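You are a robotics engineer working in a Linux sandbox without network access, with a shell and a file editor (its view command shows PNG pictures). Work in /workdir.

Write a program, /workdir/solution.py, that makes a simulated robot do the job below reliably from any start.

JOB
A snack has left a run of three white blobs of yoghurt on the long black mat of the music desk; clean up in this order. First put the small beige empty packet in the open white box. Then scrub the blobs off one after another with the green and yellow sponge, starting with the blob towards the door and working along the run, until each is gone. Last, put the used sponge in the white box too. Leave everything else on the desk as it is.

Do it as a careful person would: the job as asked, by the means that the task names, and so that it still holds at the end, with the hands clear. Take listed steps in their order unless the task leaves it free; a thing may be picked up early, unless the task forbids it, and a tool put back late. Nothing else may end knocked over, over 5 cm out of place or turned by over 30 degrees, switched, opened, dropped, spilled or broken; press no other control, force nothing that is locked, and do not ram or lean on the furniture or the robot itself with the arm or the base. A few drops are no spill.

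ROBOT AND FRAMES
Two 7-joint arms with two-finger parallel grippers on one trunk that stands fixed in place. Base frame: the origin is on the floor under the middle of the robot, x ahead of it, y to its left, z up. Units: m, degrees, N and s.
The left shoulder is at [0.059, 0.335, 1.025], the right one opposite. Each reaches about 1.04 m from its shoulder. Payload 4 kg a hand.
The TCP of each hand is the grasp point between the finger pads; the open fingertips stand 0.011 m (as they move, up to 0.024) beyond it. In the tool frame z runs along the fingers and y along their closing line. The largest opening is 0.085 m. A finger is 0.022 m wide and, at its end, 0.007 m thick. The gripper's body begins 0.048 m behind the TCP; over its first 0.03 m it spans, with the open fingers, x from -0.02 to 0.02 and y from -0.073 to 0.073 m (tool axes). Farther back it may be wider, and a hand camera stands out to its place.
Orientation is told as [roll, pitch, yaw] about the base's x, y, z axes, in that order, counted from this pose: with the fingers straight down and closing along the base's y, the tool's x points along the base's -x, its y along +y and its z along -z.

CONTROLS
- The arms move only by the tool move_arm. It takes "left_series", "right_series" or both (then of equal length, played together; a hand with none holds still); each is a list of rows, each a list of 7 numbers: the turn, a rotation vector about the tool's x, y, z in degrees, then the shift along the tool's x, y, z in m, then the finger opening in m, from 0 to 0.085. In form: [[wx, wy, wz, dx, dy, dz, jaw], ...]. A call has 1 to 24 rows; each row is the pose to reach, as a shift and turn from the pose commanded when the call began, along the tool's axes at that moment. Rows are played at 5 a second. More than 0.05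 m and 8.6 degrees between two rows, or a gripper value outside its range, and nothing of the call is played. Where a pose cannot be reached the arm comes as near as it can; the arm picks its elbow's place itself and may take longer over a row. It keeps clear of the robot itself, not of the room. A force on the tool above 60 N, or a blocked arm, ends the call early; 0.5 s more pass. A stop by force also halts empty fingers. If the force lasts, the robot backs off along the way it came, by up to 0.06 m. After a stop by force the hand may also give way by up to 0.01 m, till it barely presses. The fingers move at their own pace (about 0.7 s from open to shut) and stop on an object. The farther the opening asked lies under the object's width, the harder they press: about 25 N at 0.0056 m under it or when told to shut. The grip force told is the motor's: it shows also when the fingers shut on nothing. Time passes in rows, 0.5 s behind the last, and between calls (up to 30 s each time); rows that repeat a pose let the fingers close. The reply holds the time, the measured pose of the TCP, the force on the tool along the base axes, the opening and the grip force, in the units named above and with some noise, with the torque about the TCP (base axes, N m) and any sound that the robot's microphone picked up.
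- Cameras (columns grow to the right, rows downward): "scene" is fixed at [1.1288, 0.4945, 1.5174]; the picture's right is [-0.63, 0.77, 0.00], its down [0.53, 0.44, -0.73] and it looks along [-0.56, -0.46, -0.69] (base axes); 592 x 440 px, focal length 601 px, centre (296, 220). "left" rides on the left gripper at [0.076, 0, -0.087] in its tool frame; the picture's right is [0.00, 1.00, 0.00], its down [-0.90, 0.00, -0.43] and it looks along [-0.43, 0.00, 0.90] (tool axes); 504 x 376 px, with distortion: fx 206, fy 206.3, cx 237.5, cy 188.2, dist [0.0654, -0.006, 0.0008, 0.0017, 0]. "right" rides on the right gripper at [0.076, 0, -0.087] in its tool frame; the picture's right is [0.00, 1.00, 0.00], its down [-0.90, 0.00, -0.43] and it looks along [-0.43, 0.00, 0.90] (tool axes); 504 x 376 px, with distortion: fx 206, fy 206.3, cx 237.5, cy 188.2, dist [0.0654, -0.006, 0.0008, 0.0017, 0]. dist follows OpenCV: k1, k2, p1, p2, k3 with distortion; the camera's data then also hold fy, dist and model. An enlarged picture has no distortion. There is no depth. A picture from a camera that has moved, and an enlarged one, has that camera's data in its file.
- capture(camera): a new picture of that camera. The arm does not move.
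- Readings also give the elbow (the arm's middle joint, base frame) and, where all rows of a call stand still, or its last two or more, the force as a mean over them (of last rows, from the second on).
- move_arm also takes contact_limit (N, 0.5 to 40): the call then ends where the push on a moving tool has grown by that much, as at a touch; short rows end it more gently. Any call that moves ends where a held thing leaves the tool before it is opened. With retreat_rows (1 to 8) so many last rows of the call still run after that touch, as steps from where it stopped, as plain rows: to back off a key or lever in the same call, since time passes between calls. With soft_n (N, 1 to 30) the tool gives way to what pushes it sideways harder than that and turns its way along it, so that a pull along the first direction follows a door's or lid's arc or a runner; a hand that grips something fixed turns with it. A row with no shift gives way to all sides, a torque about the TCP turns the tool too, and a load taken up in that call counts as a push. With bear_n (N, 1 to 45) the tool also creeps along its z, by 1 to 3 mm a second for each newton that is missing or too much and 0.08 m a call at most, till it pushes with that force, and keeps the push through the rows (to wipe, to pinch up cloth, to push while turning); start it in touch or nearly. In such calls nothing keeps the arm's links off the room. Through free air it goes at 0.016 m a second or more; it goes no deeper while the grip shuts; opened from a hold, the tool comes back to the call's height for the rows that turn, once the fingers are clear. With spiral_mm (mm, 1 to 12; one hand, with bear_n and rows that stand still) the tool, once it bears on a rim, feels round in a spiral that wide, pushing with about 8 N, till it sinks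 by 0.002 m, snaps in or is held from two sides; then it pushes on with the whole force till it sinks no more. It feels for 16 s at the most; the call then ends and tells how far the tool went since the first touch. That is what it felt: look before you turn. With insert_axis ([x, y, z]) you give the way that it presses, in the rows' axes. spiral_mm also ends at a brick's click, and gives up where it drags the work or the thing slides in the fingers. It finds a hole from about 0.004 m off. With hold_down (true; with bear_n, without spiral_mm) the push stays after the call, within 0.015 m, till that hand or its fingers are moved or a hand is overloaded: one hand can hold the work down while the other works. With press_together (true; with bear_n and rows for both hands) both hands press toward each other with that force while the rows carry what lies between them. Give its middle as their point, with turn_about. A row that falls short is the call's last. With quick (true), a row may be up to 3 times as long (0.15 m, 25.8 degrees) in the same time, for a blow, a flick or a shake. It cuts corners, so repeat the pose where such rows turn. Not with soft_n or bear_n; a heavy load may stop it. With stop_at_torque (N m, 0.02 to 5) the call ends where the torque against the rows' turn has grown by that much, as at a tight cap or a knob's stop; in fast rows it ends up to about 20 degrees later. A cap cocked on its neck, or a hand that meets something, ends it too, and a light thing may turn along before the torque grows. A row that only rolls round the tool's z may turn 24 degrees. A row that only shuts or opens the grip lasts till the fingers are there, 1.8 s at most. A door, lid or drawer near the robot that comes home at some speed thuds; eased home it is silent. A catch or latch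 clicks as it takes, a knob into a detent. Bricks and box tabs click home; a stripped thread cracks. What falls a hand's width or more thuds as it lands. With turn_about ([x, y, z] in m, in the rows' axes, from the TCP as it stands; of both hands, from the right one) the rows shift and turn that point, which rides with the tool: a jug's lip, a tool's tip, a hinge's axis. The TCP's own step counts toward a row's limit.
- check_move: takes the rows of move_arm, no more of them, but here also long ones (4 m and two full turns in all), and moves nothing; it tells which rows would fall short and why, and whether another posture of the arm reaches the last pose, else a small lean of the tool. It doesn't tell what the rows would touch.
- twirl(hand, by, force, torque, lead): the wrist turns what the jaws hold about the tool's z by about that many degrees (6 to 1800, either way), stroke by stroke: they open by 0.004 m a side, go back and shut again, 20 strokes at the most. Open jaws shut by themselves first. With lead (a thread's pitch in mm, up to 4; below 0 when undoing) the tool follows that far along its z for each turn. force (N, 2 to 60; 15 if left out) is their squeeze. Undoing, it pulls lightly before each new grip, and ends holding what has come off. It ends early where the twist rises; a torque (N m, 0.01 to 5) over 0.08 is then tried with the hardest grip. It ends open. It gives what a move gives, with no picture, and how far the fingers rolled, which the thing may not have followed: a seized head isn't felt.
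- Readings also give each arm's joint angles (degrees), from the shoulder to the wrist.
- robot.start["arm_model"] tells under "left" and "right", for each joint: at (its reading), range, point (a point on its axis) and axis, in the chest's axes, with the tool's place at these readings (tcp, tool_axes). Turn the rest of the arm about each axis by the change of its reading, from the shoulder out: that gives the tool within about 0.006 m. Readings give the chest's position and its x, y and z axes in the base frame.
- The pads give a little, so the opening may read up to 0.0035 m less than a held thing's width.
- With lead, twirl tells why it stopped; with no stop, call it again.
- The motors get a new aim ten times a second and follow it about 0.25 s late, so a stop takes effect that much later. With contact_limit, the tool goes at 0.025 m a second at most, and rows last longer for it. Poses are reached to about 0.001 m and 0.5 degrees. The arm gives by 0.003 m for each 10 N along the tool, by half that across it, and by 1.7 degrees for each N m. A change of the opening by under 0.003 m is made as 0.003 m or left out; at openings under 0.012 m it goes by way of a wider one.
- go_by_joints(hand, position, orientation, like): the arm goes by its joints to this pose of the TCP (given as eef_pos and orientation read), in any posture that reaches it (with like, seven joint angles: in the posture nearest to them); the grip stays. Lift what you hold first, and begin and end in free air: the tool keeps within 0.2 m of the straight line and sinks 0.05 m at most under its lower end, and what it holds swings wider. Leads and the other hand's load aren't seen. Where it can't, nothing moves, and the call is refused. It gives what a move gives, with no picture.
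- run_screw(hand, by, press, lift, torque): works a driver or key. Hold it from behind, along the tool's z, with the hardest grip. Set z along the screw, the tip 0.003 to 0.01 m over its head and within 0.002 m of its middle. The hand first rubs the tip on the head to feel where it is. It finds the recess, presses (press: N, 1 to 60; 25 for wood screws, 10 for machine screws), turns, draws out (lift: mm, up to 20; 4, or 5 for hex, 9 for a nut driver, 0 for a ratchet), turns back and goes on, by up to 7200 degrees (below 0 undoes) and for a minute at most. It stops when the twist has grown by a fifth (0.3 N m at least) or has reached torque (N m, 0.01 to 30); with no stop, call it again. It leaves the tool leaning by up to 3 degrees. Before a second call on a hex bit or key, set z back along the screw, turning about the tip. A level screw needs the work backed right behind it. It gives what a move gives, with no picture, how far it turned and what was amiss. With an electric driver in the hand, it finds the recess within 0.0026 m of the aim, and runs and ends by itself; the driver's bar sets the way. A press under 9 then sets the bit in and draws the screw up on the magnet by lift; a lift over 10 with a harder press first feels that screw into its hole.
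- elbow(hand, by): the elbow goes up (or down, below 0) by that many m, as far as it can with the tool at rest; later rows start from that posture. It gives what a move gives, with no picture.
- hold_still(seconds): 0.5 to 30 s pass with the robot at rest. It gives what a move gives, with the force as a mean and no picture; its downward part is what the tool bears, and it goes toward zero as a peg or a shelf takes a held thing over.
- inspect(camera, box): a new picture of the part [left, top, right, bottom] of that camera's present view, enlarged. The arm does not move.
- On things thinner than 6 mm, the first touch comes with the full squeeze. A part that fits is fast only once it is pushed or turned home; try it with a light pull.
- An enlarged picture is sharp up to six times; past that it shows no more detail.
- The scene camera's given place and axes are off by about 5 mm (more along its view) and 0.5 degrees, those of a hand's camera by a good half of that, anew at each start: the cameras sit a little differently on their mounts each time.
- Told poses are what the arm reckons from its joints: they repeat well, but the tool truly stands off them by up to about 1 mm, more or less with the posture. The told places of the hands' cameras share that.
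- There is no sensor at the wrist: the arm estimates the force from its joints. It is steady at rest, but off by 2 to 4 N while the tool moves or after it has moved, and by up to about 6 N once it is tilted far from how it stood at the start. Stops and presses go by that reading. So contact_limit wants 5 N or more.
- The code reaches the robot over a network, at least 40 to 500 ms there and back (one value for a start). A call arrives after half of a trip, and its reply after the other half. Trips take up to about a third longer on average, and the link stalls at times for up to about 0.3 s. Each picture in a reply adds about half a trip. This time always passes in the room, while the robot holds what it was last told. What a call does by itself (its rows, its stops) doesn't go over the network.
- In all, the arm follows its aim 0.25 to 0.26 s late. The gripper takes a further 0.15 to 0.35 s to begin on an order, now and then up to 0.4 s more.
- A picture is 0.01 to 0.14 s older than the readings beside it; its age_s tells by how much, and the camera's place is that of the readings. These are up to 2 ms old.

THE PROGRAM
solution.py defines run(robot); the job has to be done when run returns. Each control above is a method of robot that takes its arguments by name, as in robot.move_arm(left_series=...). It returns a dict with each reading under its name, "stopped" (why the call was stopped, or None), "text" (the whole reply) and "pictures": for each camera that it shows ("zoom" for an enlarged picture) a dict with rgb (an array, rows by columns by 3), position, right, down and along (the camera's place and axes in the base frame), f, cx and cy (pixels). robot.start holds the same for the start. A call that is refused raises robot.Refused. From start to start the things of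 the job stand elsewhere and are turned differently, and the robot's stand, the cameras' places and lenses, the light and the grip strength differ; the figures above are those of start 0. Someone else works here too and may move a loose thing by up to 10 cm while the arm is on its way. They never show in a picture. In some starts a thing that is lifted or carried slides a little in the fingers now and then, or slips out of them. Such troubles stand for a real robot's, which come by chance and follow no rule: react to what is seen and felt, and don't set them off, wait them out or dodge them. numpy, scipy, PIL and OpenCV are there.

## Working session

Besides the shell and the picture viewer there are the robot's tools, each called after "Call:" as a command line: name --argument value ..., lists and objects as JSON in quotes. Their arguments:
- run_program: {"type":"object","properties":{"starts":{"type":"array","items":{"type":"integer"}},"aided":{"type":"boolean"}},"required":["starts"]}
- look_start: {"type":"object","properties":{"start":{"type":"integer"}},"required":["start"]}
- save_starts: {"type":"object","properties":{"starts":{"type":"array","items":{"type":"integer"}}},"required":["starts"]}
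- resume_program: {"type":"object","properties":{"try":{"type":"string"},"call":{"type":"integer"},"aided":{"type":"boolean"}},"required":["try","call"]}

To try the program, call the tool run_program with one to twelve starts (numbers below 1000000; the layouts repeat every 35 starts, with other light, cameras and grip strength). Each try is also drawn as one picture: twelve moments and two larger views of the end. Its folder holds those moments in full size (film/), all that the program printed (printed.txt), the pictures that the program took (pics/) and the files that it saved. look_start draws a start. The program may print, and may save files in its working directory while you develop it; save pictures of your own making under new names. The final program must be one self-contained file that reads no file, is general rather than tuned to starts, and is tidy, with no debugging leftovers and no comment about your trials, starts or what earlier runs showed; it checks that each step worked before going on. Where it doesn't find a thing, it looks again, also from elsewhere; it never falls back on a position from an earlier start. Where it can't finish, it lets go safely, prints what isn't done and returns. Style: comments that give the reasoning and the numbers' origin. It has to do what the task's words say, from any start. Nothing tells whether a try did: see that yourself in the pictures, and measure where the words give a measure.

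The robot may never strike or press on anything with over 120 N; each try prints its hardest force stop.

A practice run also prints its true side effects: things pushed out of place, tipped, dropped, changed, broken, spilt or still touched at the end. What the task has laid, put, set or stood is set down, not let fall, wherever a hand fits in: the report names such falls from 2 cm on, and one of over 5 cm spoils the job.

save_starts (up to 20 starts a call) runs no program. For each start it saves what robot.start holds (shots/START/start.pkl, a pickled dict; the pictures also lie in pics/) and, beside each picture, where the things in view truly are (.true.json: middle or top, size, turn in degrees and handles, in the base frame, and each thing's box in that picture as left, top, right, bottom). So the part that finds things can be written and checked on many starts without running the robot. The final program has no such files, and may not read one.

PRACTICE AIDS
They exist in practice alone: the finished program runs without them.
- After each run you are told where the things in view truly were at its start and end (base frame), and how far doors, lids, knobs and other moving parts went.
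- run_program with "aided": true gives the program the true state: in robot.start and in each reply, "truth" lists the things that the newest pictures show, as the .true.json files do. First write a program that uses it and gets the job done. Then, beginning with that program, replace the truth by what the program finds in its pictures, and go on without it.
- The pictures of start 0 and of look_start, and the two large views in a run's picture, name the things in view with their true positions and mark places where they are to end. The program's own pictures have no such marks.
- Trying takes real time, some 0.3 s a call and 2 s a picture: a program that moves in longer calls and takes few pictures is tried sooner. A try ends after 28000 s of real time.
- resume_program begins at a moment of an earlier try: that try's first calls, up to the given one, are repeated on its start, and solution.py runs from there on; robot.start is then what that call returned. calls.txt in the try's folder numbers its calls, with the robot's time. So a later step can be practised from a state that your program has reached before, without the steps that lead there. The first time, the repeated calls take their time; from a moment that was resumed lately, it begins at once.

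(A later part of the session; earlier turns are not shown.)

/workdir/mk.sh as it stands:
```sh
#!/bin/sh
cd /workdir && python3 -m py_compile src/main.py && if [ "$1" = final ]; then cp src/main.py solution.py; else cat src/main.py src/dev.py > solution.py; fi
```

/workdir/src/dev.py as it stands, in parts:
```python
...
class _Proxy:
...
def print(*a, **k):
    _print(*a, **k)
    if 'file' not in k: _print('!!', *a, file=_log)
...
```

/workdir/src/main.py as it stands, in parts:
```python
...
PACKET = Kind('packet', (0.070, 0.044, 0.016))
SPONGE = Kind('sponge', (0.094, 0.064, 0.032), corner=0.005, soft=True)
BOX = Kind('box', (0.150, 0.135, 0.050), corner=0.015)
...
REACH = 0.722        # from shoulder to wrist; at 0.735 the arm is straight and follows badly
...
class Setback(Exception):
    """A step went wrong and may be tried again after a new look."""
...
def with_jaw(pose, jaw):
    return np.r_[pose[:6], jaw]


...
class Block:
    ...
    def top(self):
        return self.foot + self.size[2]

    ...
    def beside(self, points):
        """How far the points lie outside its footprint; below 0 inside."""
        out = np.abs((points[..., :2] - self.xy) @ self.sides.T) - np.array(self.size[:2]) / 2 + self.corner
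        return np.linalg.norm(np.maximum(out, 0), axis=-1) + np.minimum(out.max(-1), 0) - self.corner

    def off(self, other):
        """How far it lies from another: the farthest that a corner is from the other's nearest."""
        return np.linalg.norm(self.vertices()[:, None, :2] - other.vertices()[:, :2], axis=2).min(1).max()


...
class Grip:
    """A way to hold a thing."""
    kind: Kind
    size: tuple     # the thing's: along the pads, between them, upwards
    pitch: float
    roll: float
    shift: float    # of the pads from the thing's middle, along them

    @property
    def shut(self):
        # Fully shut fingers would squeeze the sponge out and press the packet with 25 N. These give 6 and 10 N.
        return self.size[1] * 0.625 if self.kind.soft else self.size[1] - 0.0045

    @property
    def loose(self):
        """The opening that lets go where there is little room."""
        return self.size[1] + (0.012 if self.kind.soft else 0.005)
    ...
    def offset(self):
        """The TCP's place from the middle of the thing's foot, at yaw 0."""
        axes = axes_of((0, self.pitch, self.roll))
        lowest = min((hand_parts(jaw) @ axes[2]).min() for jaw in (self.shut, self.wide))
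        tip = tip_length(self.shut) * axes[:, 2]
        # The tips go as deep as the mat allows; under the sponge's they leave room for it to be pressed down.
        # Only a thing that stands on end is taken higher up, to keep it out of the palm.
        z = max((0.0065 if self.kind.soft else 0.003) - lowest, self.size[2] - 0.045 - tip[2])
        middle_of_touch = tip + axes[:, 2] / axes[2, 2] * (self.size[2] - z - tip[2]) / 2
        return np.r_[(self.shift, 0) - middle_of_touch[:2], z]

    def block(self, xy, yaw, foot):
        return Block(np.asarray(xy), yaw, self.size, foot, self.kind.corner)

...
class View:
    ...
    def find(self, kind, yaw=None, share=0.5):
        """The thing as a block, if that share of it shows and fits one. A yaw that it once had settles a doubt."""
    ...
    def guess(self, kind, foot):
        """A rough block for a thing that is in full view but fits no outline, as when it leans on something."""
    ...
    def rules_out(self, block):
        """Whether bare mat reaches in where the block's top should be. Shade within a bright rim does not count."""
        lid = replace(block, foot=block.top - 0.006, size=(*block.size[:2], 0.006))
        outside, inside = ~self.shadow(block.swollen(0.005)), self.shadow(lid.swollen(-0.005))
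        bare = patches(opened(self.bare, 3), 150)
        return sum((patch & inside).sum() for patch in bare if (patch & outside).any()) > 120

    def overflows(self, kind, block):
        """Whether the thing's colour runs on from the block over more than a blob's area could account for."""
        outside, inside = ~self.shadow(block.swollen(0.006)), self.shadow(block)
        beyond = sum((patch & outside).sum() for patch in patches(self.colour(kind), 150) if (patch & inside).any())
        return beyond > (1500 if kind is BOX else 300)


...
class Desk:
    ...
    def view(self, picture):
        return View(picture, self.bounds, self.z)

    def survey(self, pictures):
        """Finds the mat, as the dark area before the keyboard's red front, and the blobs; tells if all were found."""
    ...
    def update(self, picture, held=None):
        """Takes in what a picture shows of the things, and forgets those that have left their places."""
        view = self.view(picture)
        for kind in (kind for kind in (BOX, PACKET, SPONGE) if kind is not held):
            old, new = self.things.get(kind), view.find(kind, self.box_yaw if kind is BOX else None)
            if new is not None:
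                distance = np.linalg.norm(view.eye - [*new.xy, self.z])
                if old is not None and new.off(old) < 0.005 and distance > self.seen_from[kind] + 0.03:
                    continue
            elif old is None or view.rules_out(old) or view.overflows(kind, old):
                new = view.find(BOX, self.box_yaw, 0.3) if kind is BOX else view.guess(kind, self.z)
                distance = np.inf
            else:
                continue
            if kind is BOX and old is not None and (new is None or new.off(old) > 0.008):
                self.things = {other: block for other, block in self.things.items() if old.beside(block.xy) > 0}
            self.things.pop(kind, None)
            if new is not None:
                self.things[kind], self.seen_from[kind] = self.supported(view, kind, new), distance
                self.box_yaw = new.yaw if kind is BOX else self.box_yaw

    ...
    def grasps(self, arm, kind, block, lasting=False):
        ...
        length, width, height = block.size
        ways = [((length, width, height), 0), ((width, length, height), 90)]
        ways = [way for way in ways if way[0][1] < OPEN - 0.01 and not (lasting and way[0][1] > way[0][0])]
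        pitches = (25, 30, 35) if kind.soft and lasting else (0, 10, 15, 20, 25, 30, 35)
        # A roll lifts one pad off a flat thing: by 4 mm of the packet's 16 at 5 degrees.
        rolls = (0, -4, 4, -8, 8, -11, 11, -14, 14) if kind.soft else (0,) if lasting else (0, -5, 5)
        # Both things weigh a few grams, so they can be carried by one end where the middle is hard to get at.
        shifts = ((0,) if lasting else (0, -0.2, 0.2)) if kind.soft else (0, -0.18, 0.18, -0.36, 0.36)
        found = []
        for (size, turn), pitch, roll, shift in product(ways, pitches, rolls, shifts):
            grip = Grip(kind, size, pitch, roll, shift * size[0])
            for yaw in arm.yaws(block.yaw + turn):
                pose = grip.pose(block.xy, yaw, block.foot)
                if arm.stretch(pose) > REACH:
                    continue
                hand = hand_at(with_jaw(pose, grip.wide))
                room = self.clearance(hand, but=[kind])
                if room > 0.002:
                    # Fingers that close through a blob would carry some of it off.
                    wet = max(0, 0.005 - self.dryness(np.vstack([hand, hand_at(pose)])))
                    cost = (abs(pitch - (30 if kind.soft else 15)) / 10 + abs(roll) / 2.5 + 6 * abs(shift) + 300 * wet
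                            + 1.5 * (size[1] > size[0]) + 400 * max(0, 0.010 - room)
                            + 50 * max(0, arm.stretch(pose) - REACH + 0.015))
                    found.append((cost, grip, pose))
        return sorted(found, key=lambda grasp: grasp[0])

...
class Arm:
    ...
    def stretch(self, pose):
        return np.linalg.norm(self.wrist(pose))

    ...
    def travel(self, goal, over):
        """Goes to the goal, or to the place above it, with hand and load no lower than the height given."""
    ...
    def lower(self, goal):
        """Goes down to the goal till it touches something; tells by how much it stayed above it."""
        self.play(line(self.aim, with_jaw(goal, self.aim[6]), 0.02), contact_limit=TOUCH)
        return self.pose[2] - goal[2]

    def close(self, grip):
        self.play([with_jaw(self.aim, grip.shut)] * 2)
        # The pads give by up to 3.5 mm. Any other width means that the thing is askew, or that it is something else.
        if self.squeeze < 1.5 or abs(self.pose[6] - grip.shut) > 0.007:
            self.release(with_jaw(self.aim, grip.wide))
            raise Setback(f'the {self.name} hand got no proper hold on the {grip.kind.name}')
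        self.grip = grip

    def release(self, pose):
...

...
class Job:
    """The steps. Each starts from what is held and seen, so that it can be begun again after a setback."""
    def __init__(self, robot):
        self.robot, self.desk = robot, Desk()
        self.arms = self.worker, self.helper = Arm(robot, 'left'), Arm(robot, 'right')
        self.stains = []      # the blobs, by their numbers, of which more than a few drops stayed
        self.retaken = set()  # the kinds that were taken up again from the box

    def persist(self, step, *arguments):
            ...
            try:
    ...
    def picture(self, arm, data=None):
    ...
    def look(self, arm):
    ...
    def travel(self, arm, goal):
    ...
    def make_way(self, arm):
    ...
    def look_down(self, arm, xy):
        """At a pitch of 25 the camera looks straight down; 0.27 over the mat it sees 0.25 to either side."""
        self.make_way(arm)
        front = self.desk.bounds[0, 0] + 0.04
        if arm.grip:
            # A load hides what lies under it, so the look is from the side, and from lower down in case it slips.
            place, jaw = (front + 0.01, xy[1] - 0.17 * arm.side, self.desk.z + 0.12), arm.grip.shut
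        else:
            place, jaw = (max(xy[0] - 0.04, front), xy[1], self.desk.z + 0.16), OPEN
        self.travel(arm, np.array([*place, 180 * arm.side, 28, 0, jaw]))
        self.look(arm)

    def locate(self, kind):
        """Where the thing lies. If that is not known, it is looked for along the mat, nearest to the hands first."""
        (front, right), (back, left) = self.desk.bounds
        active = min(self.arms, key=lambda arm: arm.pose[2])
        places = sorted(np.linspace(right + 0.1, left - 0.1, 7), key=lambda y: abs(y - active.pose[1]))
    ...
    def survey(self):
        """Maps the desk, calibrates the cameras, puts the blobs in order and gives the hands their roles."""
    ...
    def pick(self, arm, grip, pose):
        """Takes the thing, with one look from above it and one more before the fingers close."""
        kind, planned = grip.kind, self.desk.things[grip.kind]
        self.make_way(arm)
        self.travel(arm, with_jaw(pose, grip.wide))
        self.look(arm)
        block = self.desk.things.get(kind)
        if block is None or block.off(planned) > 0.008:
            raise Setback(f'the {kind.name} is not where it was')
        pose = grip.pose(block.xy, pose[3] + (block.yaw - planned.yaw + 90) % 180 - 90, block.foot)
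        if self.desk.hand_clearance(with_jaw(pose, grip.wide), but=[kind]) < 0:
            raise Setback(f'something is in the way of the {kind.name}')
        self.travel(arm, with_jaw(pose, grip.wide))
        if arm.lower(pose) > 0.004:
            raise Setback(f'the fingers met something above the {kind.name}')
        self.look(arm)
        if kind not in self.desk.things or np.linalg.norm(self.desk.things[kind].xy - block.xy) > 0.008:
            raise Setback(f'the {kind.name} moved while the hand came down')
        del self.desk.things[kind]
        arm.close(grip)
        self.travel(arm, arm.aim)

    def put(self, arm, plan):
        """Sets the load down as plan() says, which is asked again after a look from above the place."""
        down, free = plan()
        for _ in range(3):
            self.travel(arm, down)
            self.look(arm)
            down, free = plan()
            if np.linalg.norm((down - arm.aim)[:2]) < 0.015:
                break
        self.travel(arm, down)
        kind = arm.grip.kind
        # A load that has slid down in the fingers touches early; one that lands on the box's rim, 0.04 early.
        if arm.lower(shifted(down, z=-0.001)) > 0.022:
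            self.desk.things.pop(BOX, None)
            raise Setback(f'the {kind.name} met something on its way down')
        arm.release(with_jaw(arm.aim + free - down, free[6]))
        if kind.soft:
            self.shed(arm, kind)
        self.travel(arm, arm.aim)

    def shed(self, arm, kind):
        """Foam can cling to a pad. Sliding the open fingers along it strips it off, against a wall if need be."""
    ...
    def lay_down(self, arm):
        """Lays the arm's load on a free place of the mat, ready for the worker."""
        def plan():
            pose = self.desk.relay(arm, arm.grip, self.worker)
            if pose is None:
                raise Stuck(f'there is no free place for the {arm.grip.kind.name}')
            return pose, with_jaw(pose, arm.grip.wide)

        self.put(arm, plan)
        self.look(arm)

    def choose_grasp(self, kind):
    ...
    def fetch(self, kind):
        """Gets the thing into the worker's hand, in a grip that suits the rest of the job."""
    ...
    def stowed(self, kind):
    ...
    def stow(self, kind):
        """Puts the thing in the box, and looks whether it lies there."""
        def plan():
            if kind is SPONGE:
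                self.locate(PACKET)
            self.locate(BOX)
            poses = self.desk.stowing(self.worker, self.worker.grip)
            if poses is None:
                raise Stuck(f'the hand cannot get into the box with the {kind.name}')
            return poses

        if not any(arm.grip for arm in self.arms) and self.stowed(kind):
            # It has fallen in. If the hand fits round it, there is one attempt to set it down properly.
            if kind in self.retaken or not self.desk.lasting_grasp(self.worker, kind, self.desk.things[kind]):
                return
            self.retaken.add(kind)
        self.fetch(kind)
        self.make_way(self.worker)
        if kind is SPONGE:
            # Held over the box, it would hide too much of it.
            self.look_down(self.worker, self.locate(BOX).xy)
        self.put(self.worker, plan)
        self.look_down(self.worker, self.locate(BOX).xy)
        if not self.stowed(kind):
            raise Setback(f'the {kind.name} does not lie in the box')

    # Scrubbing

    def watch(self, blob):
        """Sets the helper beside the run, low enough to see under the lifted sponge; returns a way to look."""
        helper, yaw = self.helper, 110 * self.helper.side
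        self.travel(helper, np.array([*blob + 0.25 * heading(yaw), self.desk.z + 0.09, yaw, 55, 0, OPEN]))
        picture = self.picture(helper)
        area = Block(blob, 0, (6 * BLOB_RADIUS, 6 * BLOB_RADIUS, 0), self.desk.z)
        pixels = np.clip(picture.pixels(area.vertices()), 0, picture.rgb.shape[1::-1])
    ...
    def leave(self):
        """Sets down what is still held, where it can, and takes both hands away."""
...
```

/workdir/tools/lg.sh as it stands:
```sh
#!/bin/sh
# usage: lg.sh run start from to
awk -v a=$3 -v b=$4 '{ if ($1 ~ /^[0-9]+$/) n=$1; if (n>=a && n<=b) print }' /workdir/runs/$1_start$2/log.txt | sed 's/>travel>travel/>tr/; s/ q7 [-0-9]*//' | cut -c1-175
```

Call:
run_program --starts '[1,9,16,30]' --aided true

```text
start 1: the program ran to its end; ended at 251 s after 131 calls; force stops 0; side effects: none; picture: runs/015_start1/film.png
truly, at the start (base frame, m): empty packet middle [0.764, -0.145, 0.761], turned -75.0 degrees; storage box middle [0.729, 0.315, 0.778], turned 98.0 degrees; sponge middle [0.765, 0.01, 0.769]; cooler power button middle [0.363, 0.439, 0.76], slid to -0.0 (shut 0.0, open 0.001); desk mat middle [0.744, -0.006, 0.751], turned -90.0 degrees; cooler speed button middle [0.331, 0.468, 0.76], slid to -0.0 (shut 0.0, open 0.001); phone middle [0.741, -0.494, 0.755], turned -92.0 degrees; microphone middle [0.944, 0.216, 0.945], turned to 0.0 degrees (shut 0.0, open 60.0)
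truly, at the end (base frame, m): empty packet middle [0.739, 0.294, 0.765], turned -10.0 degrees; storage box middle [0.729, 0.315, 0.778], turned 98.0 degrees; sponge middle [0.766, 0.01, 0.769]; cooler power button middle [0.363, 0.439, 0.76], slid to -0.0 (shut 0.0, open 0.001); cooler speed button middle [0.331, 0.468, 0.76], slid to -0.0 (shut 0.0, open 0.001); cooler cool button middle [0.3, 0.498, 0.76], slid to -0.0 (shut 0.0, open 0.001); phone middle [0.741, -0.494, 0.755], turned -92.0 degrees; tablet middle [0.749, 0.588, 0.818], turned -54.0 degrees; tablet wake button middle [0.814, 0.493, 0.821], slid to -0.0 (shut 0.0, open 0.001); tablet stand middle [0.752, 0.59, 0.8], turned -54.0 degrees; guitar pick middle [0.838, -0.435, 0.753], turned -60.0 degrees; black laptop lid middle [0.806, -0.663, 0.771], turned to -0.0 degrees (shut 0.0, open 104.0); highest a piano key middle [0.911, -0.433, 0.794], turned to -0.0 degrees (shut 0.0, open 3.0); highest g piano key middle [0.912, -0.408, 0.794], turned to -0.0 degrees (shut 0.0, open 3.0); wooden block middle [0.882, 0.528, 0.772], turned -68.0 degrees; pitch wheel middle [0.909, 0.43, 0.791], turned to 0.0 degrees (shut 0.0, open 35.0)
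truly, parts that move: cooler power button slides from 0 (shut) to 1 (open) mm: -0 at the start, -0 to -0 on the way, -0 at the end; cooler speed button slides from 0 (shut) to 1 (open) mm: -0 at the start, -0 to -0 on the way, -0 at the end; microphone turns from 0 (shut) to 60 (open) degrees: 0 at the start, 0 to 0 on the way, 0 at the end; high f piano key turns from 0 (shut) to 3 (open) degrees: -0 at the start, -0 to -0 on the way, -0 at the end; high g piano key turns from 0 (shut) to 3 (open) degrees: -0 at the start, -0 to -0 on the way, -0 at the end; high e piano key turns from 0 (shut) to 3 (open) degrees: -0 at the start, -0 to -0 on the way, -0 at the end; high a piano key turns from 0 (shut) to 3 (open) degrees: -0 at the start, -0 to -0 on the way, -0 at the end; high d piano key turns from 0 (shut) to 3 (open) degrees: -0 at the start, -0 to -0 on the way, -0 at the end
set 1
DROP sponge -0.042 0 175
DROP sponge 0.0 0.055 180
DROP sponge -0.01 -0.035 120
DROP box 0.01 -0.02 170

start 9: the program ran to its end; ended at 142 s after 86 calls; force stops 0; side effects: none; picture: runs/015_start9/film.png
truly, at the start (base frame, m): empty packet middle [0.616, -0.213, 0.761], turned 3.0 degrees; storage box middle [0.651, 0.354, 0.778], turned 29.0 degrees; sponge middle [0.715, 0.06, 0.769]; desk mat middle [0.694, 0.044, 0.751], turned -90.0 degrees
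truly, at the end (base frame, m): empty packet middle [0.66, 0.06, 0.774], turned -67.0 degrees; storage box middle [0.65, 0.355, 0.778], turned 28.0 degrees; sponge middle [0.715, 0.059, 0.769]; phone middle [0.691, -0.444, 0.755], turned -92.0 degrees; cooler power button middle [0.313, 0.489, 0.76], slid to -0.0 (shut 0.0, open 0.001); tablet middle [0.699, 0.638, 0.818], turned -54.0 degrees; cooler speed button middle [0.281, 0.518, 0.76], slid to -0.0 (shut 0.0, open 0.001); guitar pick middle [0.788, -0.385, 0.753], turned -60.0 degrees; tablet stand middle [0.702, 0.64, 0.8], turned -54.0 degrees; black laptop lid middle [0.756, -0.613, 0.771], turned to -0.0 degrees (shut 0.0, open 104.0); cooler cool button middle [0.25, 0.548, 0.76], slid to -0.0 (shut 0.0, open 0.001); black laptop middle [0.756, -0.611, 0.759], turned 2.0 degrees; highest b piano key middle [0.861, -0.408, 0.794], turned to -0.0 degrees (shut 0.0, open 3.0); highest a piano key middle [0.861, -0.383, 0.794], turned to -0.0 degrees (shut 0.0, open 3.0); highest g piano key middle [0.862, -0.358, 0.794], turned to -0.0 degrees (shut 0.0, open 3.0); last c piano key middle [0.869, -0.429, 0.794], turned to -0.0 degrees (shut 0.0, open 3.0)
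truly, parts that move: high a piano key turns from 0 (shut) to 3 (open) degrees: -0 at the start, -0 to -0 on the way, -0 at the end; high b piano key turns from 0 (shut) to 3 (open) degrees: -0 at the start, -0 to -0 on the way, -0 at the end; high g piano key turns from 0 (shut) to 3 (open) degrees: -0 at the start, -0 to -0 on the way, -0 at the end; highest c piano key turns from 0 (shut) to 3 (open) degrees: -0 at the start, -0 to -0 on the way, -0 at the end; high f piano key turns from 0 (shut) to 3 (open) degrees: -0 at the start, -0 to -0 on the way, -0 at the end; highest d piano key turns from 0 (shut) to 3 (open) degrees: -0 at the start, -0 to -0 on the way, -0 at the end; high e piano key turns from 0 (shut) to 3 (open) degrees: -0 at the start, -0 to -0 on the way, -0 at the end; highest e piano key turns from 0 (shut) to 3 (open) degrees: -0 at the start, -0 to -0 on the way, -0 at the end
set 2
DROP sponge -0.02 0.062 130
DROP box 0 -0.092 140
Trying again: the packet is not where it was.
DROP sponge -0.038 0.01 110
STUCK neither hand can take the packet where it lies

start 16: the program ran to its end; ended at 256 s after 111 calls; force stops 0; side effects: none; picture: runs/015_start16/film.png
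truly, at the start (base frame, m): empty packet middle [0.779, -0.127, 0.761], turned 180.0 degrees; storage box middle [0.733, 0.322, 0.778], turned -16.0 degrees; sponge middle [0.765, 0.06, 0.769]; cooler power button middle [0.363, 0.489, 0.76], slid to -0.0 (shut 0.0, open 0.001); desk mat middle [0.744, 0.044, 0.751], turned -90.0 degrees; microphone middle [0.944, 0.266, 0.945], turned to 0.0 degrees (shut 0.0, open 60.0); phone middle [0.741, -0.444, 0.755], turned -92.0 degrees
truly, at the end (base frame, m): empty packet middle [0.765, 0.121, 0.783], turned 101.0 degrees; storage box middle [0.733, 0.322, 0.778], turned -16.0 degrees; sponge middle [0.765, 0.06, 0.769]; phone middle [0.741, -0.444, 0.755], turned -92.0 degrees; guitar pick middle [0.838, -0.385, 0.753], turned -60.0 degrees; black laptop lid middle [0.806, -0.613, 0.771], turned to -0.0 degrees (shut 0.0, open 104.0); black laptop middle [0.806, -0.611, 0.759], turned 2.0 degrees; highest b piano key middle [0.911, -0.408, 0.794], turned to -0.0 degrees (shut 0.0, open 3.0); highest a piano key middle [0.911, -0.383, 0.794], turned to -0.0 degrees (shut 0.0, open 3.0); highest g piano key middle [0.912, -0.358, 0.794], turned to -0.0 degrees (shut 0.0, open 3.0)
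truly, parts that move: cooler power button slides from 0 (shut) to 1 (open) mm: -0 at the start, -0 to -0 on the way, -0 at the end; microphone turns from 0 (shut) to 60 (open) degrees: 0 at the start, 0 to 0 on the way, 0 at the end; high a piano key turns from 0 (shut) to 3 (open) degrees: -0 at the start, -0 to -0 on the way, -0 at the end; high b piano key turns from 0 (shut) to 3 (open) degrees: -0 at the start, -0 to -0 on the way, -0 at the end; high g piano key turns from 0 (shut) to 3 (open) degrees: -0 at the start, -0 to -0 on the way, -0 at the end; highest c piano key turns from 0 (shut) to 3 (open) degrees: -0 at the start, -0 to -0 on the way, -0 at the end; high f piano key turns from 0 (shut) to 3 (open) degrees: -0 at the start, -0 to -0 on the way, -0 at the end; highest d piano key turns from 0 (shut) to 3 (open) degrees: -0 at the start, -0 to -0 on the way, -0 at the end
set 0
DROP sponge 0 0 140
DROP sponge 0 0.058 100
Trying again: the packet moved while the hand came down.
Trying again: the packet moved while the hand came down.
Trying again: the packet moved while the hand came down.
Trying again: the packet moved while the hand came down.
Trying again: the packet moved while the hand came down.
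Trying again: the packet moved while the hand came down.
Trying again: the packet moved while the hand came down.
Trying again: the packet moved while the hand came down.
STUCK too many setbacks

start 30: the program ran to its end; ended at 192 s after 111 calls; force stops 0; side effects: none; picture: runs/015_start30/film.png
truly, at the start (base frame, m): empty packet middle [0.66, -0.216, 0.761], turned 136.0 degrees; storage box middle [0.69, 0.395, 0.778], turned -171.0 degrees; sponge middle [0.765, 0.06, 0.769]; cooler power button middle [0.363, 0.489, 0.76], slid to -0.0 (shut 0.0, open 0.001)
truly, at the end (base frame, m): empty packet middle [0.701, 0.374, 0.765], turned 170.0 degrees; storage box middle [0.69, 0.395, 0.778], turned -171.0 degrees; sponge middle [0.765, 0.06, 0.769]; cooler power button middle [0.363, 0.489, 0.76], slid to -0.0 (shut 0.0, open 0.001); cooler speed button middle [0.331, 0.518, 0.76], slid to -0.0 (shut 0.0, open 0.001); phone middle [0.741, -0.444, 0.755], turned -91.0 degrees; cooler cool button middle [0.3, 0.548, 0.76], slid to -0.0 (shut 0.0, open 0.001); tablet middle [0.749, 0.638, 0.818], turned -54.0 degrees; tablet wake button middle [0.814, 0.543, 0.821], slid to -0.0 (shut 0.0, open 0.001); cooler swing button middle [0.269, 0.577, 0.76], slid to -0.0 (shut 0.0, open 0.001); tablet stand middle [0.752, 0.64, 0.8], turned -54.0 degrees; guitar pick middle [0.838, -0.385, 0.753], turned -60.0 degrees; black laptop lid middle [0.806, -0.613, 0.771], turned to -0.0 degrees (shut 0.0, open 104.0); black laptop middle [0.806, -0.611, 0.759], turned 2.0 degrees; modulation wheel middle [0.908, 0.44, 0.791], turned to 0.0 degrees (shut -35.0, open 35.0); highest b piano key middle [0.911, -0.408, 0.794], turned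 to -0.0 degrees (shut 0.0, open 3.0)
truly, parts that move: cooler power button slides from 0 (shut) to 1 (open) mm: -0 at the start, -0 to -0 on the way, -0 at the end; high a piano key turns from 0 (shut) to 3 (open) degrees: -0 at the start, -0 to -0 on the way, -0 at the end; high b piano key turns from 0 (shut) to 3 (open) degrees: -0 at the start, -0 to -0 on the way, -0 at the end; high g piano key turns from 0 (shut) to 3 (open) degrees: -0 at the start, -0 to -0 on the way, -0 at the end; highest c piano key turns from 0 (shut) to 3 (open) degrees: -0 at the start, -0 to -0 on the way, -0 at the end; high f piano key turns from 0 (shut) to 3 (open) degrees: -0 at the start, -0 to -0 on the way, -0 at the end; highest d piano key turns from 0 (shut) to 3 (open) degrees: -0 at the start, -0 to -0 on the way, -0 at the end; high e piano key turns from 0 (shut) to 3 (open) degrees: -0 at the start, -0 to -0 on the way, -0 at the end
set 1
DROP sponge -0.042 0 175
DROP sponge 0.0 0.055 180
DROP sponge -0.01 -0.035 120
DROP box 0.01 -0.02 170
```

```bash
cd /workdir && for s in 1 9 16 30; do echo == $s; awk '/!! DROP/{n=0;print;next} {if(n!=""&&n<7&&/look[0-9]|close|!!/){print;n++}}' runs/015_start$s/log.txt | sed 's/ q7.*//; s/ F\[[^]]*\]//; s/; sponge.*//; s/; box.*//' | grep -v "look[0-9]* . $" | cut -c1-120 | head -32; done
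```

```text
== 1
!! DROP sponge -0.042 0 175
46   look12 r packet [0.725 0.027] y4 h16 f0 err[5 3]z30 4
49   look13 l sponge [0.765 0.011] y90 h32 f0 err[0 1]z16 
52   look14 l sponge [0.765 0.011] y90 h32 f0 err[-0 1]z16 
53 t118.9  pick>close l2 [0.7084 0.0238 0.7819] ypr[-176 15 0] w44.5 g13.9
61   look16 l packet [0.688 0.112] y156 h16 f0 err[0 1]z8 0
63   look17 l packet [0.688 0.112] y156 h16 f0 err[-0 1]z8 0
!! DROP sponge 0.0 0.055 180
74   look19 l packet [0.761 0.111] y4 h16 f0 err[0 1]z8 -0
76   look20 l packet [0.761 0.111] y3 h16 f0 err[-0 1]z8 -1
79   look21 l packet [0.761 0.111] y3 h16 f0 err[0 1]z8 -1
80 t161.6  pick>close l2 [0.7560 0.1093 0.7809] ypr[-177 15 0] w43.2 g11.1
88   look23 l packet [0.680 0.116] y161 h16 f0 err[-0 1]z8 -0
90   look24 l packet [0.680 0.116] y161 h16 f0 err[-0 1]z8 -0
!! DROP sponge -0.01 -0.035 120
102   look26 r packet [0.753 -0.026] y121 h16 f32 err[-1 -0]z40 1
109 t215.6  pick>close l2 [0.7503 -0.0235 0.8136] ypr[121 15 0] w44.5 g14.0
117   look30 l packet [0.679 0.117] y161 h16 f0 err[-0 1]z8 -0
119   look31 l packet [0.679 0.117] y161 h16 f0 err[-0 1]z8 -0
!! DROP box 0.01 -0.02 170
130   look33 l packet [0.740 0.294] y170 h16 f3 err[1 0]z12 0
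== 9
!! DROP sponge -0.02 0.062 130
29   look8 l packet [0.693 0.122] y140 h16 f0 err[2 -2]z29 2
31   look9 l sponge [0.714 0.061] y90 h32 f0 err[-1 1]z16 
34   look10 l sponge [0.713 0.062] y90 h32 f0 err[-2 2]z16 
35 t69.6  pick>close l2 [0.6809 0.1335 0.7814] ypr[141 15 0] w44.6 g23.4
43   look12 l packet [0.634 0.161] y158 h16 f0 err[-2 0]z8 -0
45   look13 l packet [0.634 0.161] y158 h16 f0 err[-2 0]z8 0
!! DROP box 0 -0.092 140
56   look15 l packet [0.662 0.261] y31 h16 f0 GUESS err[-1 2]z33 89
58   look16 l packet [0.651 0.275] y120 h16 f0 GUESS err[-12 16]z33 -2
!! Trying again: the packet is not where it was.
63   look18 l packet [0.652 0.270] y128 h16 f0 err[-11 11]z33 6
64 t108.2  pick>close l2 [0.6642 0.2527 0.7801] ypr[120 0 0] w43.2 g17.7
!! DROP sponge -0.038 0.01 110
85   look23 l packet [0.659 0.060] y113 h44 f0 err[-1 -0]z21 -0
!! STUCK neither hand can take the packet where it lies
== 16
!! DROP sponge 0 0 140
29   look8 l packet [0.762 0.058] y142 h16 f32 GUESS err[-1 -1]z40 1
31   look9 l sponge [0.765 0.059] y91 h32 f0 err[0 -1]z16 
34   look10 l sponge [0.751 0.031] y1 h64 f0 err[-14 -29]z16 
35 t84.4  pick>close l2 [0.7584 0.0603 0.8123] ypr[142 15 0] w43.5 g9.9
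38   look11 l sponge [0.765 0.060] y91 h32 f0 err[-0 0]z16 
43   look12 l packet [0.678 0.164] y165 h16 f0 err[-1 -1]z8 1
45   look13 l packet [0.678 0.164] y165 h16 f0 err[-1 -1]z8 1
!! DROP sponge 0 0.058 100
56   look15 l packet [0.771 0.117] y109 h16 f0 GUESS err[6 -4]z30 8
58   look16 l sponge [0.765 0.060] y91 h32 f0 err[0 0]z16 
61   look17 l packet LOST
!! Trying again: the packet moved while the hand came down.
63   look18 l packet [0.770 0.116] y111 h16 f0 GUESS err[5 -5]z30 10
68   look20 l packet LOST
== 30
!! DROP sponge -0.042 0 175
29   look8 l packet [0.695 0.046] y175 h16 f0 err[0 -1]z16 -0
31   look9 l packet [0.694 0.047] y175 h16 f0 err[-1 0]z16 -0
34   look10 l sponge [0.765 0.059] y90 h32 f0 err[-0 -1]z16 
35 t76.2  pick>close l2 [0.7027 0.0466 0.7808] ypr[175 15 0] w43.2 g11.7
43   look12 l packet [0.684 0.164] y165 h16 f0 err[-0 -0]z8 0
45   look13 l packet [0.683 0.164] y165 h16 f0 err[-1 -0]z8 0
!! DROP sponge 0.0 0.055 180
56   look15 l packet [0.765 0.161] y1 h16 f0 err[1 -1]z8 -1
58   look16 l packet [0.764 0.162] y1 h16 f0 err[-0 -0]z8 -1
61   look17 l packet [0.764 0.162] y1 h16 f0 err[0 -0]z8 -1
62 t116.5  pick>close l2 [0.7597 0.1623 0.7803] ypr[-179 15 0] w43.2 g11.6
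70   look19 l packet [0.682 0.164] y165 h16 f0 err[-0 -1]z8 -1
72   look20 l packet [0.682 0.165] y165 h16 f0 err[-0 -0]z8 -1
!! DROP sponge -0.01 -0.035 120
83   look22 l packet [0.754 0.023] y119 h16 f32 err[-2 -1]z40 1
89 t157.7  pick>close l2 [0.7525 0.0270 0.8121] ypr[119 15 0] w44.5 g14.5
97   look26 l packet [0.682 0.165] y165 h16 f0 err[0 -0]z8 -0
99   look27 l packet [0.682 0.165] y165 h16 f0 err[0 0]z8 -0
!! DROP box 0.01 -0.02 170
110   look29 l packet [0.702 0.373] y170 h16 f3 err[1 -1]z12 -0
```

```bash
cd /workdir && python3 tools/looks.py x 015_16:9,10,15,16,17 015_9:15,16,17,18,19,20,23; sh tools/lg.sh 015 9 55 75 | cut -c1-150
```

```text
55 t96.4  locate>look_down>tr l8 [0.6227 0.2696 0.9127] ypr[-179 28 0] w85.3 g0.1 F[-1.2 -0.2 -0.5]  
56   look15 l packet [0.662 0.261] y31 h16 f0 GUESS err[-1 2]z33 89
57 t100.1  pick>tr l12 [0.6659 0.2554 0.8330] ypr[121 0 0] w85.3 g0.2 F[-1.3 -0.2 -0.4]  
58   look16 l packet [0.651 0.275] y120 h16 f0 GUESS err[-12 16]z33 -2
!! Trying again: the packet is not where it was.
59 t101.8  pick>tr l1 [0.6630 0.2541 0.8406] ypr[120 0 0] w64.4 g0.1 F[-1.3 -0.6 0.4]  
60   look17 l 
61 t102.9  pick>tr l1 [0.6630 0.2541 0.8404] ypr[120 0 0] w64.4 g0.0 F[-1.2 -0.6 0.4]  
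62 t106.0  pick>lower l4 [0.6632 0.2541 0.7782] ypr[120 0 0] w64.4 g0.1 F[-1.1 0.1 0.7]  
63   look18 l packet [0.652 0.270] y128 h16 f0 err[-11 11]z33 6
64 t108.2  pick>close l2 [0.6642 0.2527 0.7801] ypr[120 0 0] w43.2 g17.7 F[1.0 -1.1 3.1]  
65 t110.0  pick>tr l6 [0.6629 0.2541 0.8478] ypr[120 0 0] w42.8 g17.0 F[-0.6 0.0 1.1]  
66 t111.9  lay_down>put>tr l6 [0.6542 0.1599 0.8486] ypr[164 0 0] w42.8 g16.7 F[0.0 -0.1 -0.4]  
67   look19 l 
68 t113.0  lay_down>put>tr l1 [0.6539 0.1599 0.8483] ypr[164 -0 0] w42.8 g17.0 F[0.4 0.2 -1.2]  
69 t116.7  lay_down>put>lower l4 [0.6542 0.1600 0.7799] ypr[164 -0 0] w42.8 g15.4 F[0.0 -0.6 0.7] STOP stopped in row 4 (left hand): the force on the 
70 t118.3  lay_down>put>release l2 [0.6542 0.1600 0.7799] ypr[164 -0 0] w64.1 g0.1 F[0.0 -0.7 0.2]  
71 t120.1  lay_down>put>tr l6 [0.6541 0.1603 0.8412] ypr[164 -0 0] w64.1 g0.0 F[-0.1 1.0 -0.6]  
72   look20 l packet [0.628 0.169] y163 h16 f0 err[-2 1]z8 -0
73 t121.8  pick>tr l3 [0.6226 0.1702 0.8425] ypr[162 15 -0] w64.1 g0.0 F[-0.2 0.3 -0.4]  
74   look21 l packet [0.628 0.169] y163 h16 f0 err[-2 1]z8 -0
75 t122.8  pick>tr l1 [0.6240 0.1703 0.8427] ypr[163 15 -0] w64.1 g0.1 F[0.3 -1.2 -0.9]  
```

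View /workdir/view/a.png

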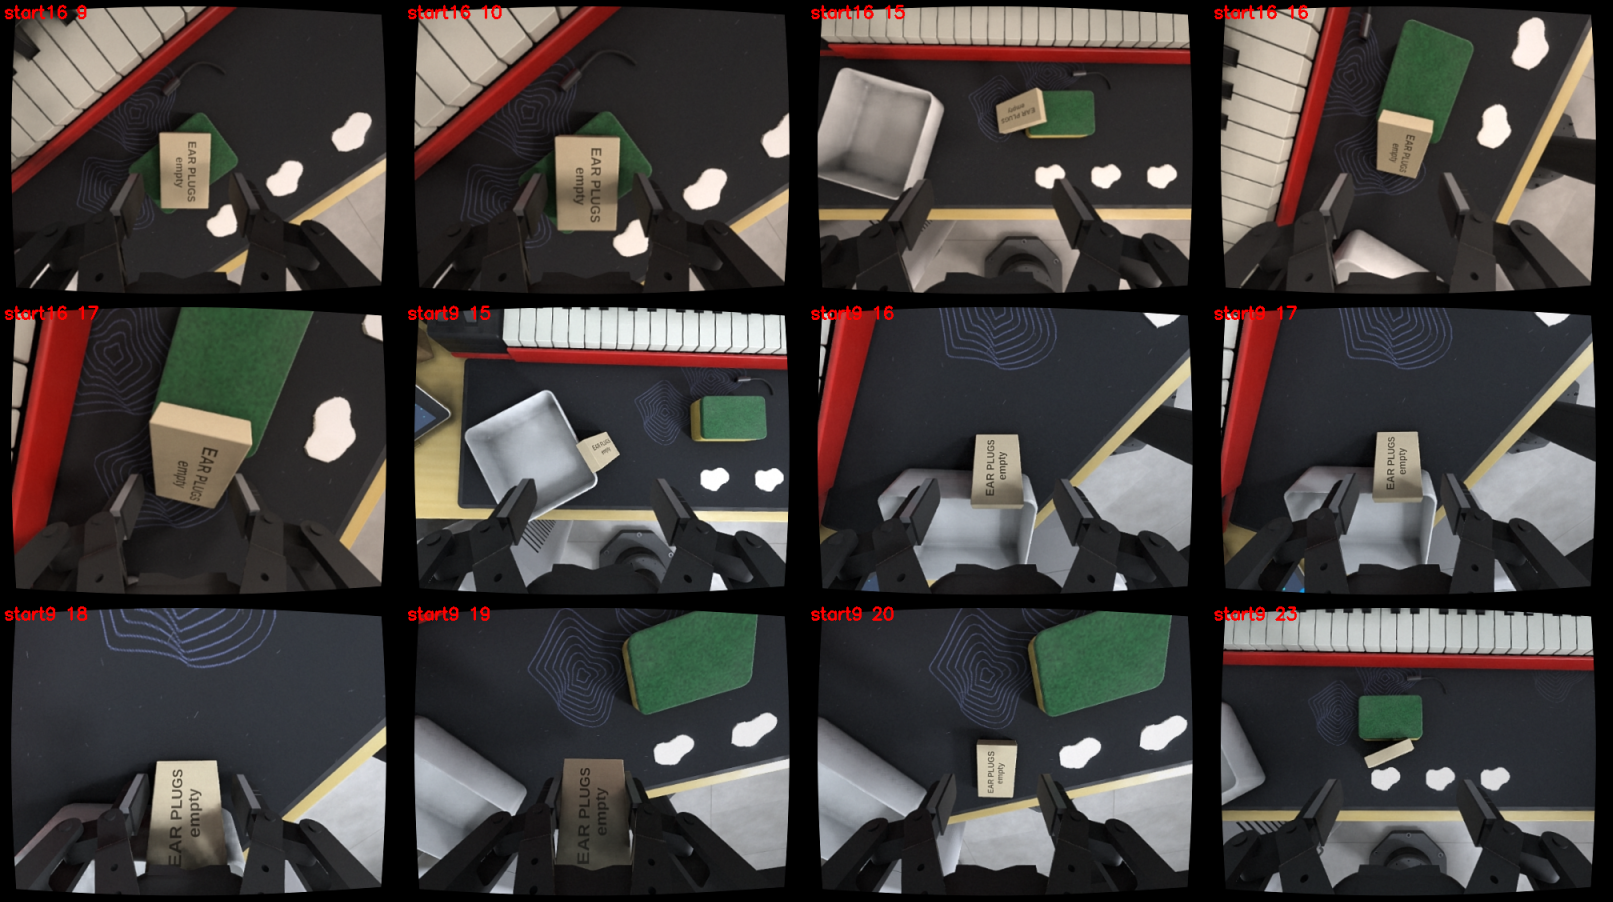

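```bash
cd /workdir && python3 - <<'E'
p='src/main.py'; s=open(p).read()
def rep(a,b,n=1):
    global s
    assert s.count(a)==n,(s.count(a),a)
    s=s.replace(a,b)
def between(a,b,new):
    global s
    assert s.count(a)==1 and s.count(b)==1,(s.count(a),s.count(b))
    s=s[:s.index(a)]+new+s[s.index(b):]
rep('''    shift: float    # of the pads from the thing's middle, along them
''','''    shift: float    # of the pads from the thing's middle, along them
    depth: float    # of the fingertips under the thing's top, at the most
''')
rep('''        # The tips go as deep as the mat allows; under the sponge's they leave room for it to be pressed down.
        # Only a thing that stands on end is taken higher up, to keep it out of the palm.
        z = max((0.0065 if self.kind.soft else 0.003) - lowest, self.size[2] - 0.045 - tip[2])
''','''        # The tips stay 3 mm off the mat; with the sponge they leave room for it to be pressed down.
        z = max((0.0065 if self.kind.soft else 0.003) - lowest, self.size[2] - self.depth - tip[2])
''')
rep('''        found = []
        for (size, turn), pitch, roll, shift in product(ways, pitches, rolls, shifts):
            grip = Grip(kind, size, pitch, roll, shift * size[0])
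''','''        # A deeper grip would put the thing into the palm. A packet that stands on a side can be taken by its top.
        depths = (0.045, 0.007) if not kind.soft and height > kind.size[2] else (0.045,)
        found = []
        for (size, turn), pitch, roll, shift, depth in product(ways, pitches, rolls, shifts, depths):
            grip = Grip(kind, size, pitch, roll, shift * size[0], depth)
''')
rep('''                            + 1.5 * (size[1] > size[0]) + 400 * max(0, 0.010 - room)
''','''                            + 1.5 * (size[1] > size[0]) + 3 * (depth < depths[0]) + 400 * max(0, 0.010 - room)
''')
between('''            old, new = self.things.get(kind), view.find(kind, self.box_yaw if kind is BOX else None)''','''            if kind is BOX and old is not None and (new is None or new.off(old) > 0.008):''','''            old, new = self.things.get(kind), view.find(kind, self.box_yaw if kind is BOX else None)
            distance = np.inf if new is None else np.linalg.norm(view.eye - [*new.xy, self.z])
            if old is not None and not view.rules_out(old) and not view.overflows(kind, old):
                # What was known still holds: it yields only to a fit that shows a shift or is made from nearer by.
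                if new is None or new.size != old.size:
                    continue
                if new.off(old) < 0.005 and distance > self.seen_from[kind] + 0.03:
                    continue
            elif new is None:
                new = view.find(BOX, self.box_yaw, 0.3) if kind is BOX else view.guess(kind, self.z)
''')
rep('''        self.look(arm)
        if kind not in self.desk.things or np.linalg.norm(self.desk.things[kind].xy - block.xy) > 0.008:
            raise Setback(f'the {kind.name} moved while the hand came down')
        del self.desk.things[kind]
        arm.close(grip)
''','''        del self.desk.things[kind]
        # A thing that leans fits no outline from so near; whether it is there, the fingers will tell.
        seen = self.desk.view(self.picture(arm)).find(kind)
        if seen is not None and np.linalg.norm(seen.xy - block.xy) > 0.015:
            raise Setback(f'the {kind.name} moved while the hand came down')
        arm.close(grip)
''')
rep('''        if arm.lower(pose) > 0.004:
            raise Setback(f'the fingers met something above the {kind.name}')
        del self.desk.things[kind]
''','''        del self.desk.things[kind]
        if arm.lower(pose) > 0.004:
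            raise Setback(f'the fingers met something above the {kind.name}')
''')
rep('''        """Sets the load down as plan() says, which is asked again after a look from above the place."""''','''        """Sets the load down as plan() says, which is asked again after a look from above; tells if it got there."""''')
rep('''            self.desk.things.pop(BOX, None)
            raise Setback(f'the {kind.name} met something on its way down')
''','''            self.travel(arm, down)
            return False
''')
rep('''            self.shed(arm, kind)
        self.travel(arm, arm.aim)
''','''            self.shed(arm, kind)
        self.travel(arm, arm.aim)
        return True
''')
rep('''        self.put(arm, plan)
        self.look(arm)
''','''        done = self.put(arm, plan)
        self.look(arm)
        if not done:
            raise Setback(f'the {arm.grip.kind.name} met something on its way down to the mat')
''')
between('''        if not any(arm.grip for arm in self.arms) and self.stowed(kind):''','''    # Scrubbing''','''        if not any(arm.grip for arm in self.arms) and self.stowed(kind):
            return
        self.fetch(kind)
        self.make_way(self.worker)
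        if kind is SPONGE:
            # Held over the box, it would hide too much of it.
            self.look_down(self.worker, self.locate(BOX).xy)
        done = self.put(self.worker, plan)
        self.look_down(self.worker, self.locate(BOX).xy)
        if not done:
            # Either the box or the load was not where it was thought to be. That look and a new grip mend both.
            self.locate(BOX)
            self.lay_down(self.worker)
        if not self.stowed(kind):
            raise Setback(f'the {kind.name} does not lie in the box')

''')
rep('''        self.stains = []      # the blobs, by their numbers, of which more than a few drops stayed
        self.retaken = set()  # the kinds that were taken up again from the box
''','''        self.stains = []  # the blobs, by their numbers, of which more than a few drops stayed
''')
open(p,'w').write(s)
E
cat > src/exp2.py <<'E'

def run(robot):
    job = Job(_Proxy(robot)); job.survey(); d = job.desk
    k = int(1000 * d.things[PACKET].xy.sum())
    rng = np.random.default_rng(k + 1)
    try:
        for i in range(5):
            job.persist(job.fetch, PACKET)
            w = job.worker; job.make_way(w)
            kind = SPONGE if i % 3 != 2 else BOX
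            t = d.things[kind]
            while True:
                xy = t.xy + rng.uniform(-.11, .11, 2); yaw = rng.uniform(100, 210)
                pose = w.grip.pose(xy, yaw, d.z)
                if -.004 < t.beside(xy) < .016 and d.bounds[0, 0] + .04 < xy[0] < d.bounds[1, 0] - .08 and xy[1] < d.things[BOX].xy[1] - .04 and w.stretch(pose) < REACH: break
            job.travel(w, pose)
            w.release(with_jaw(w.aim, w.grip.wide))
            print('DROP', kind.name, (xy - t.xy).round(3), round(yaw))
            job.robot.hold_still(seconds=0.5)
            job.look_down(w, xy)
            if job.stowed(PACKET): break
            job.persist(job.fetch, PACKET)
            if i < 4: job.persist(job.lay_down, job.worker)
        job.persist(job.stow, PACKET)
    except Stuck as e:
        print('STUCK', e)
    job.leave()
E
python3 -m py_compile src/main.py && cat src/main.py src/dev.py src/exp2.py > solution.py
```

```text
(no output)
```

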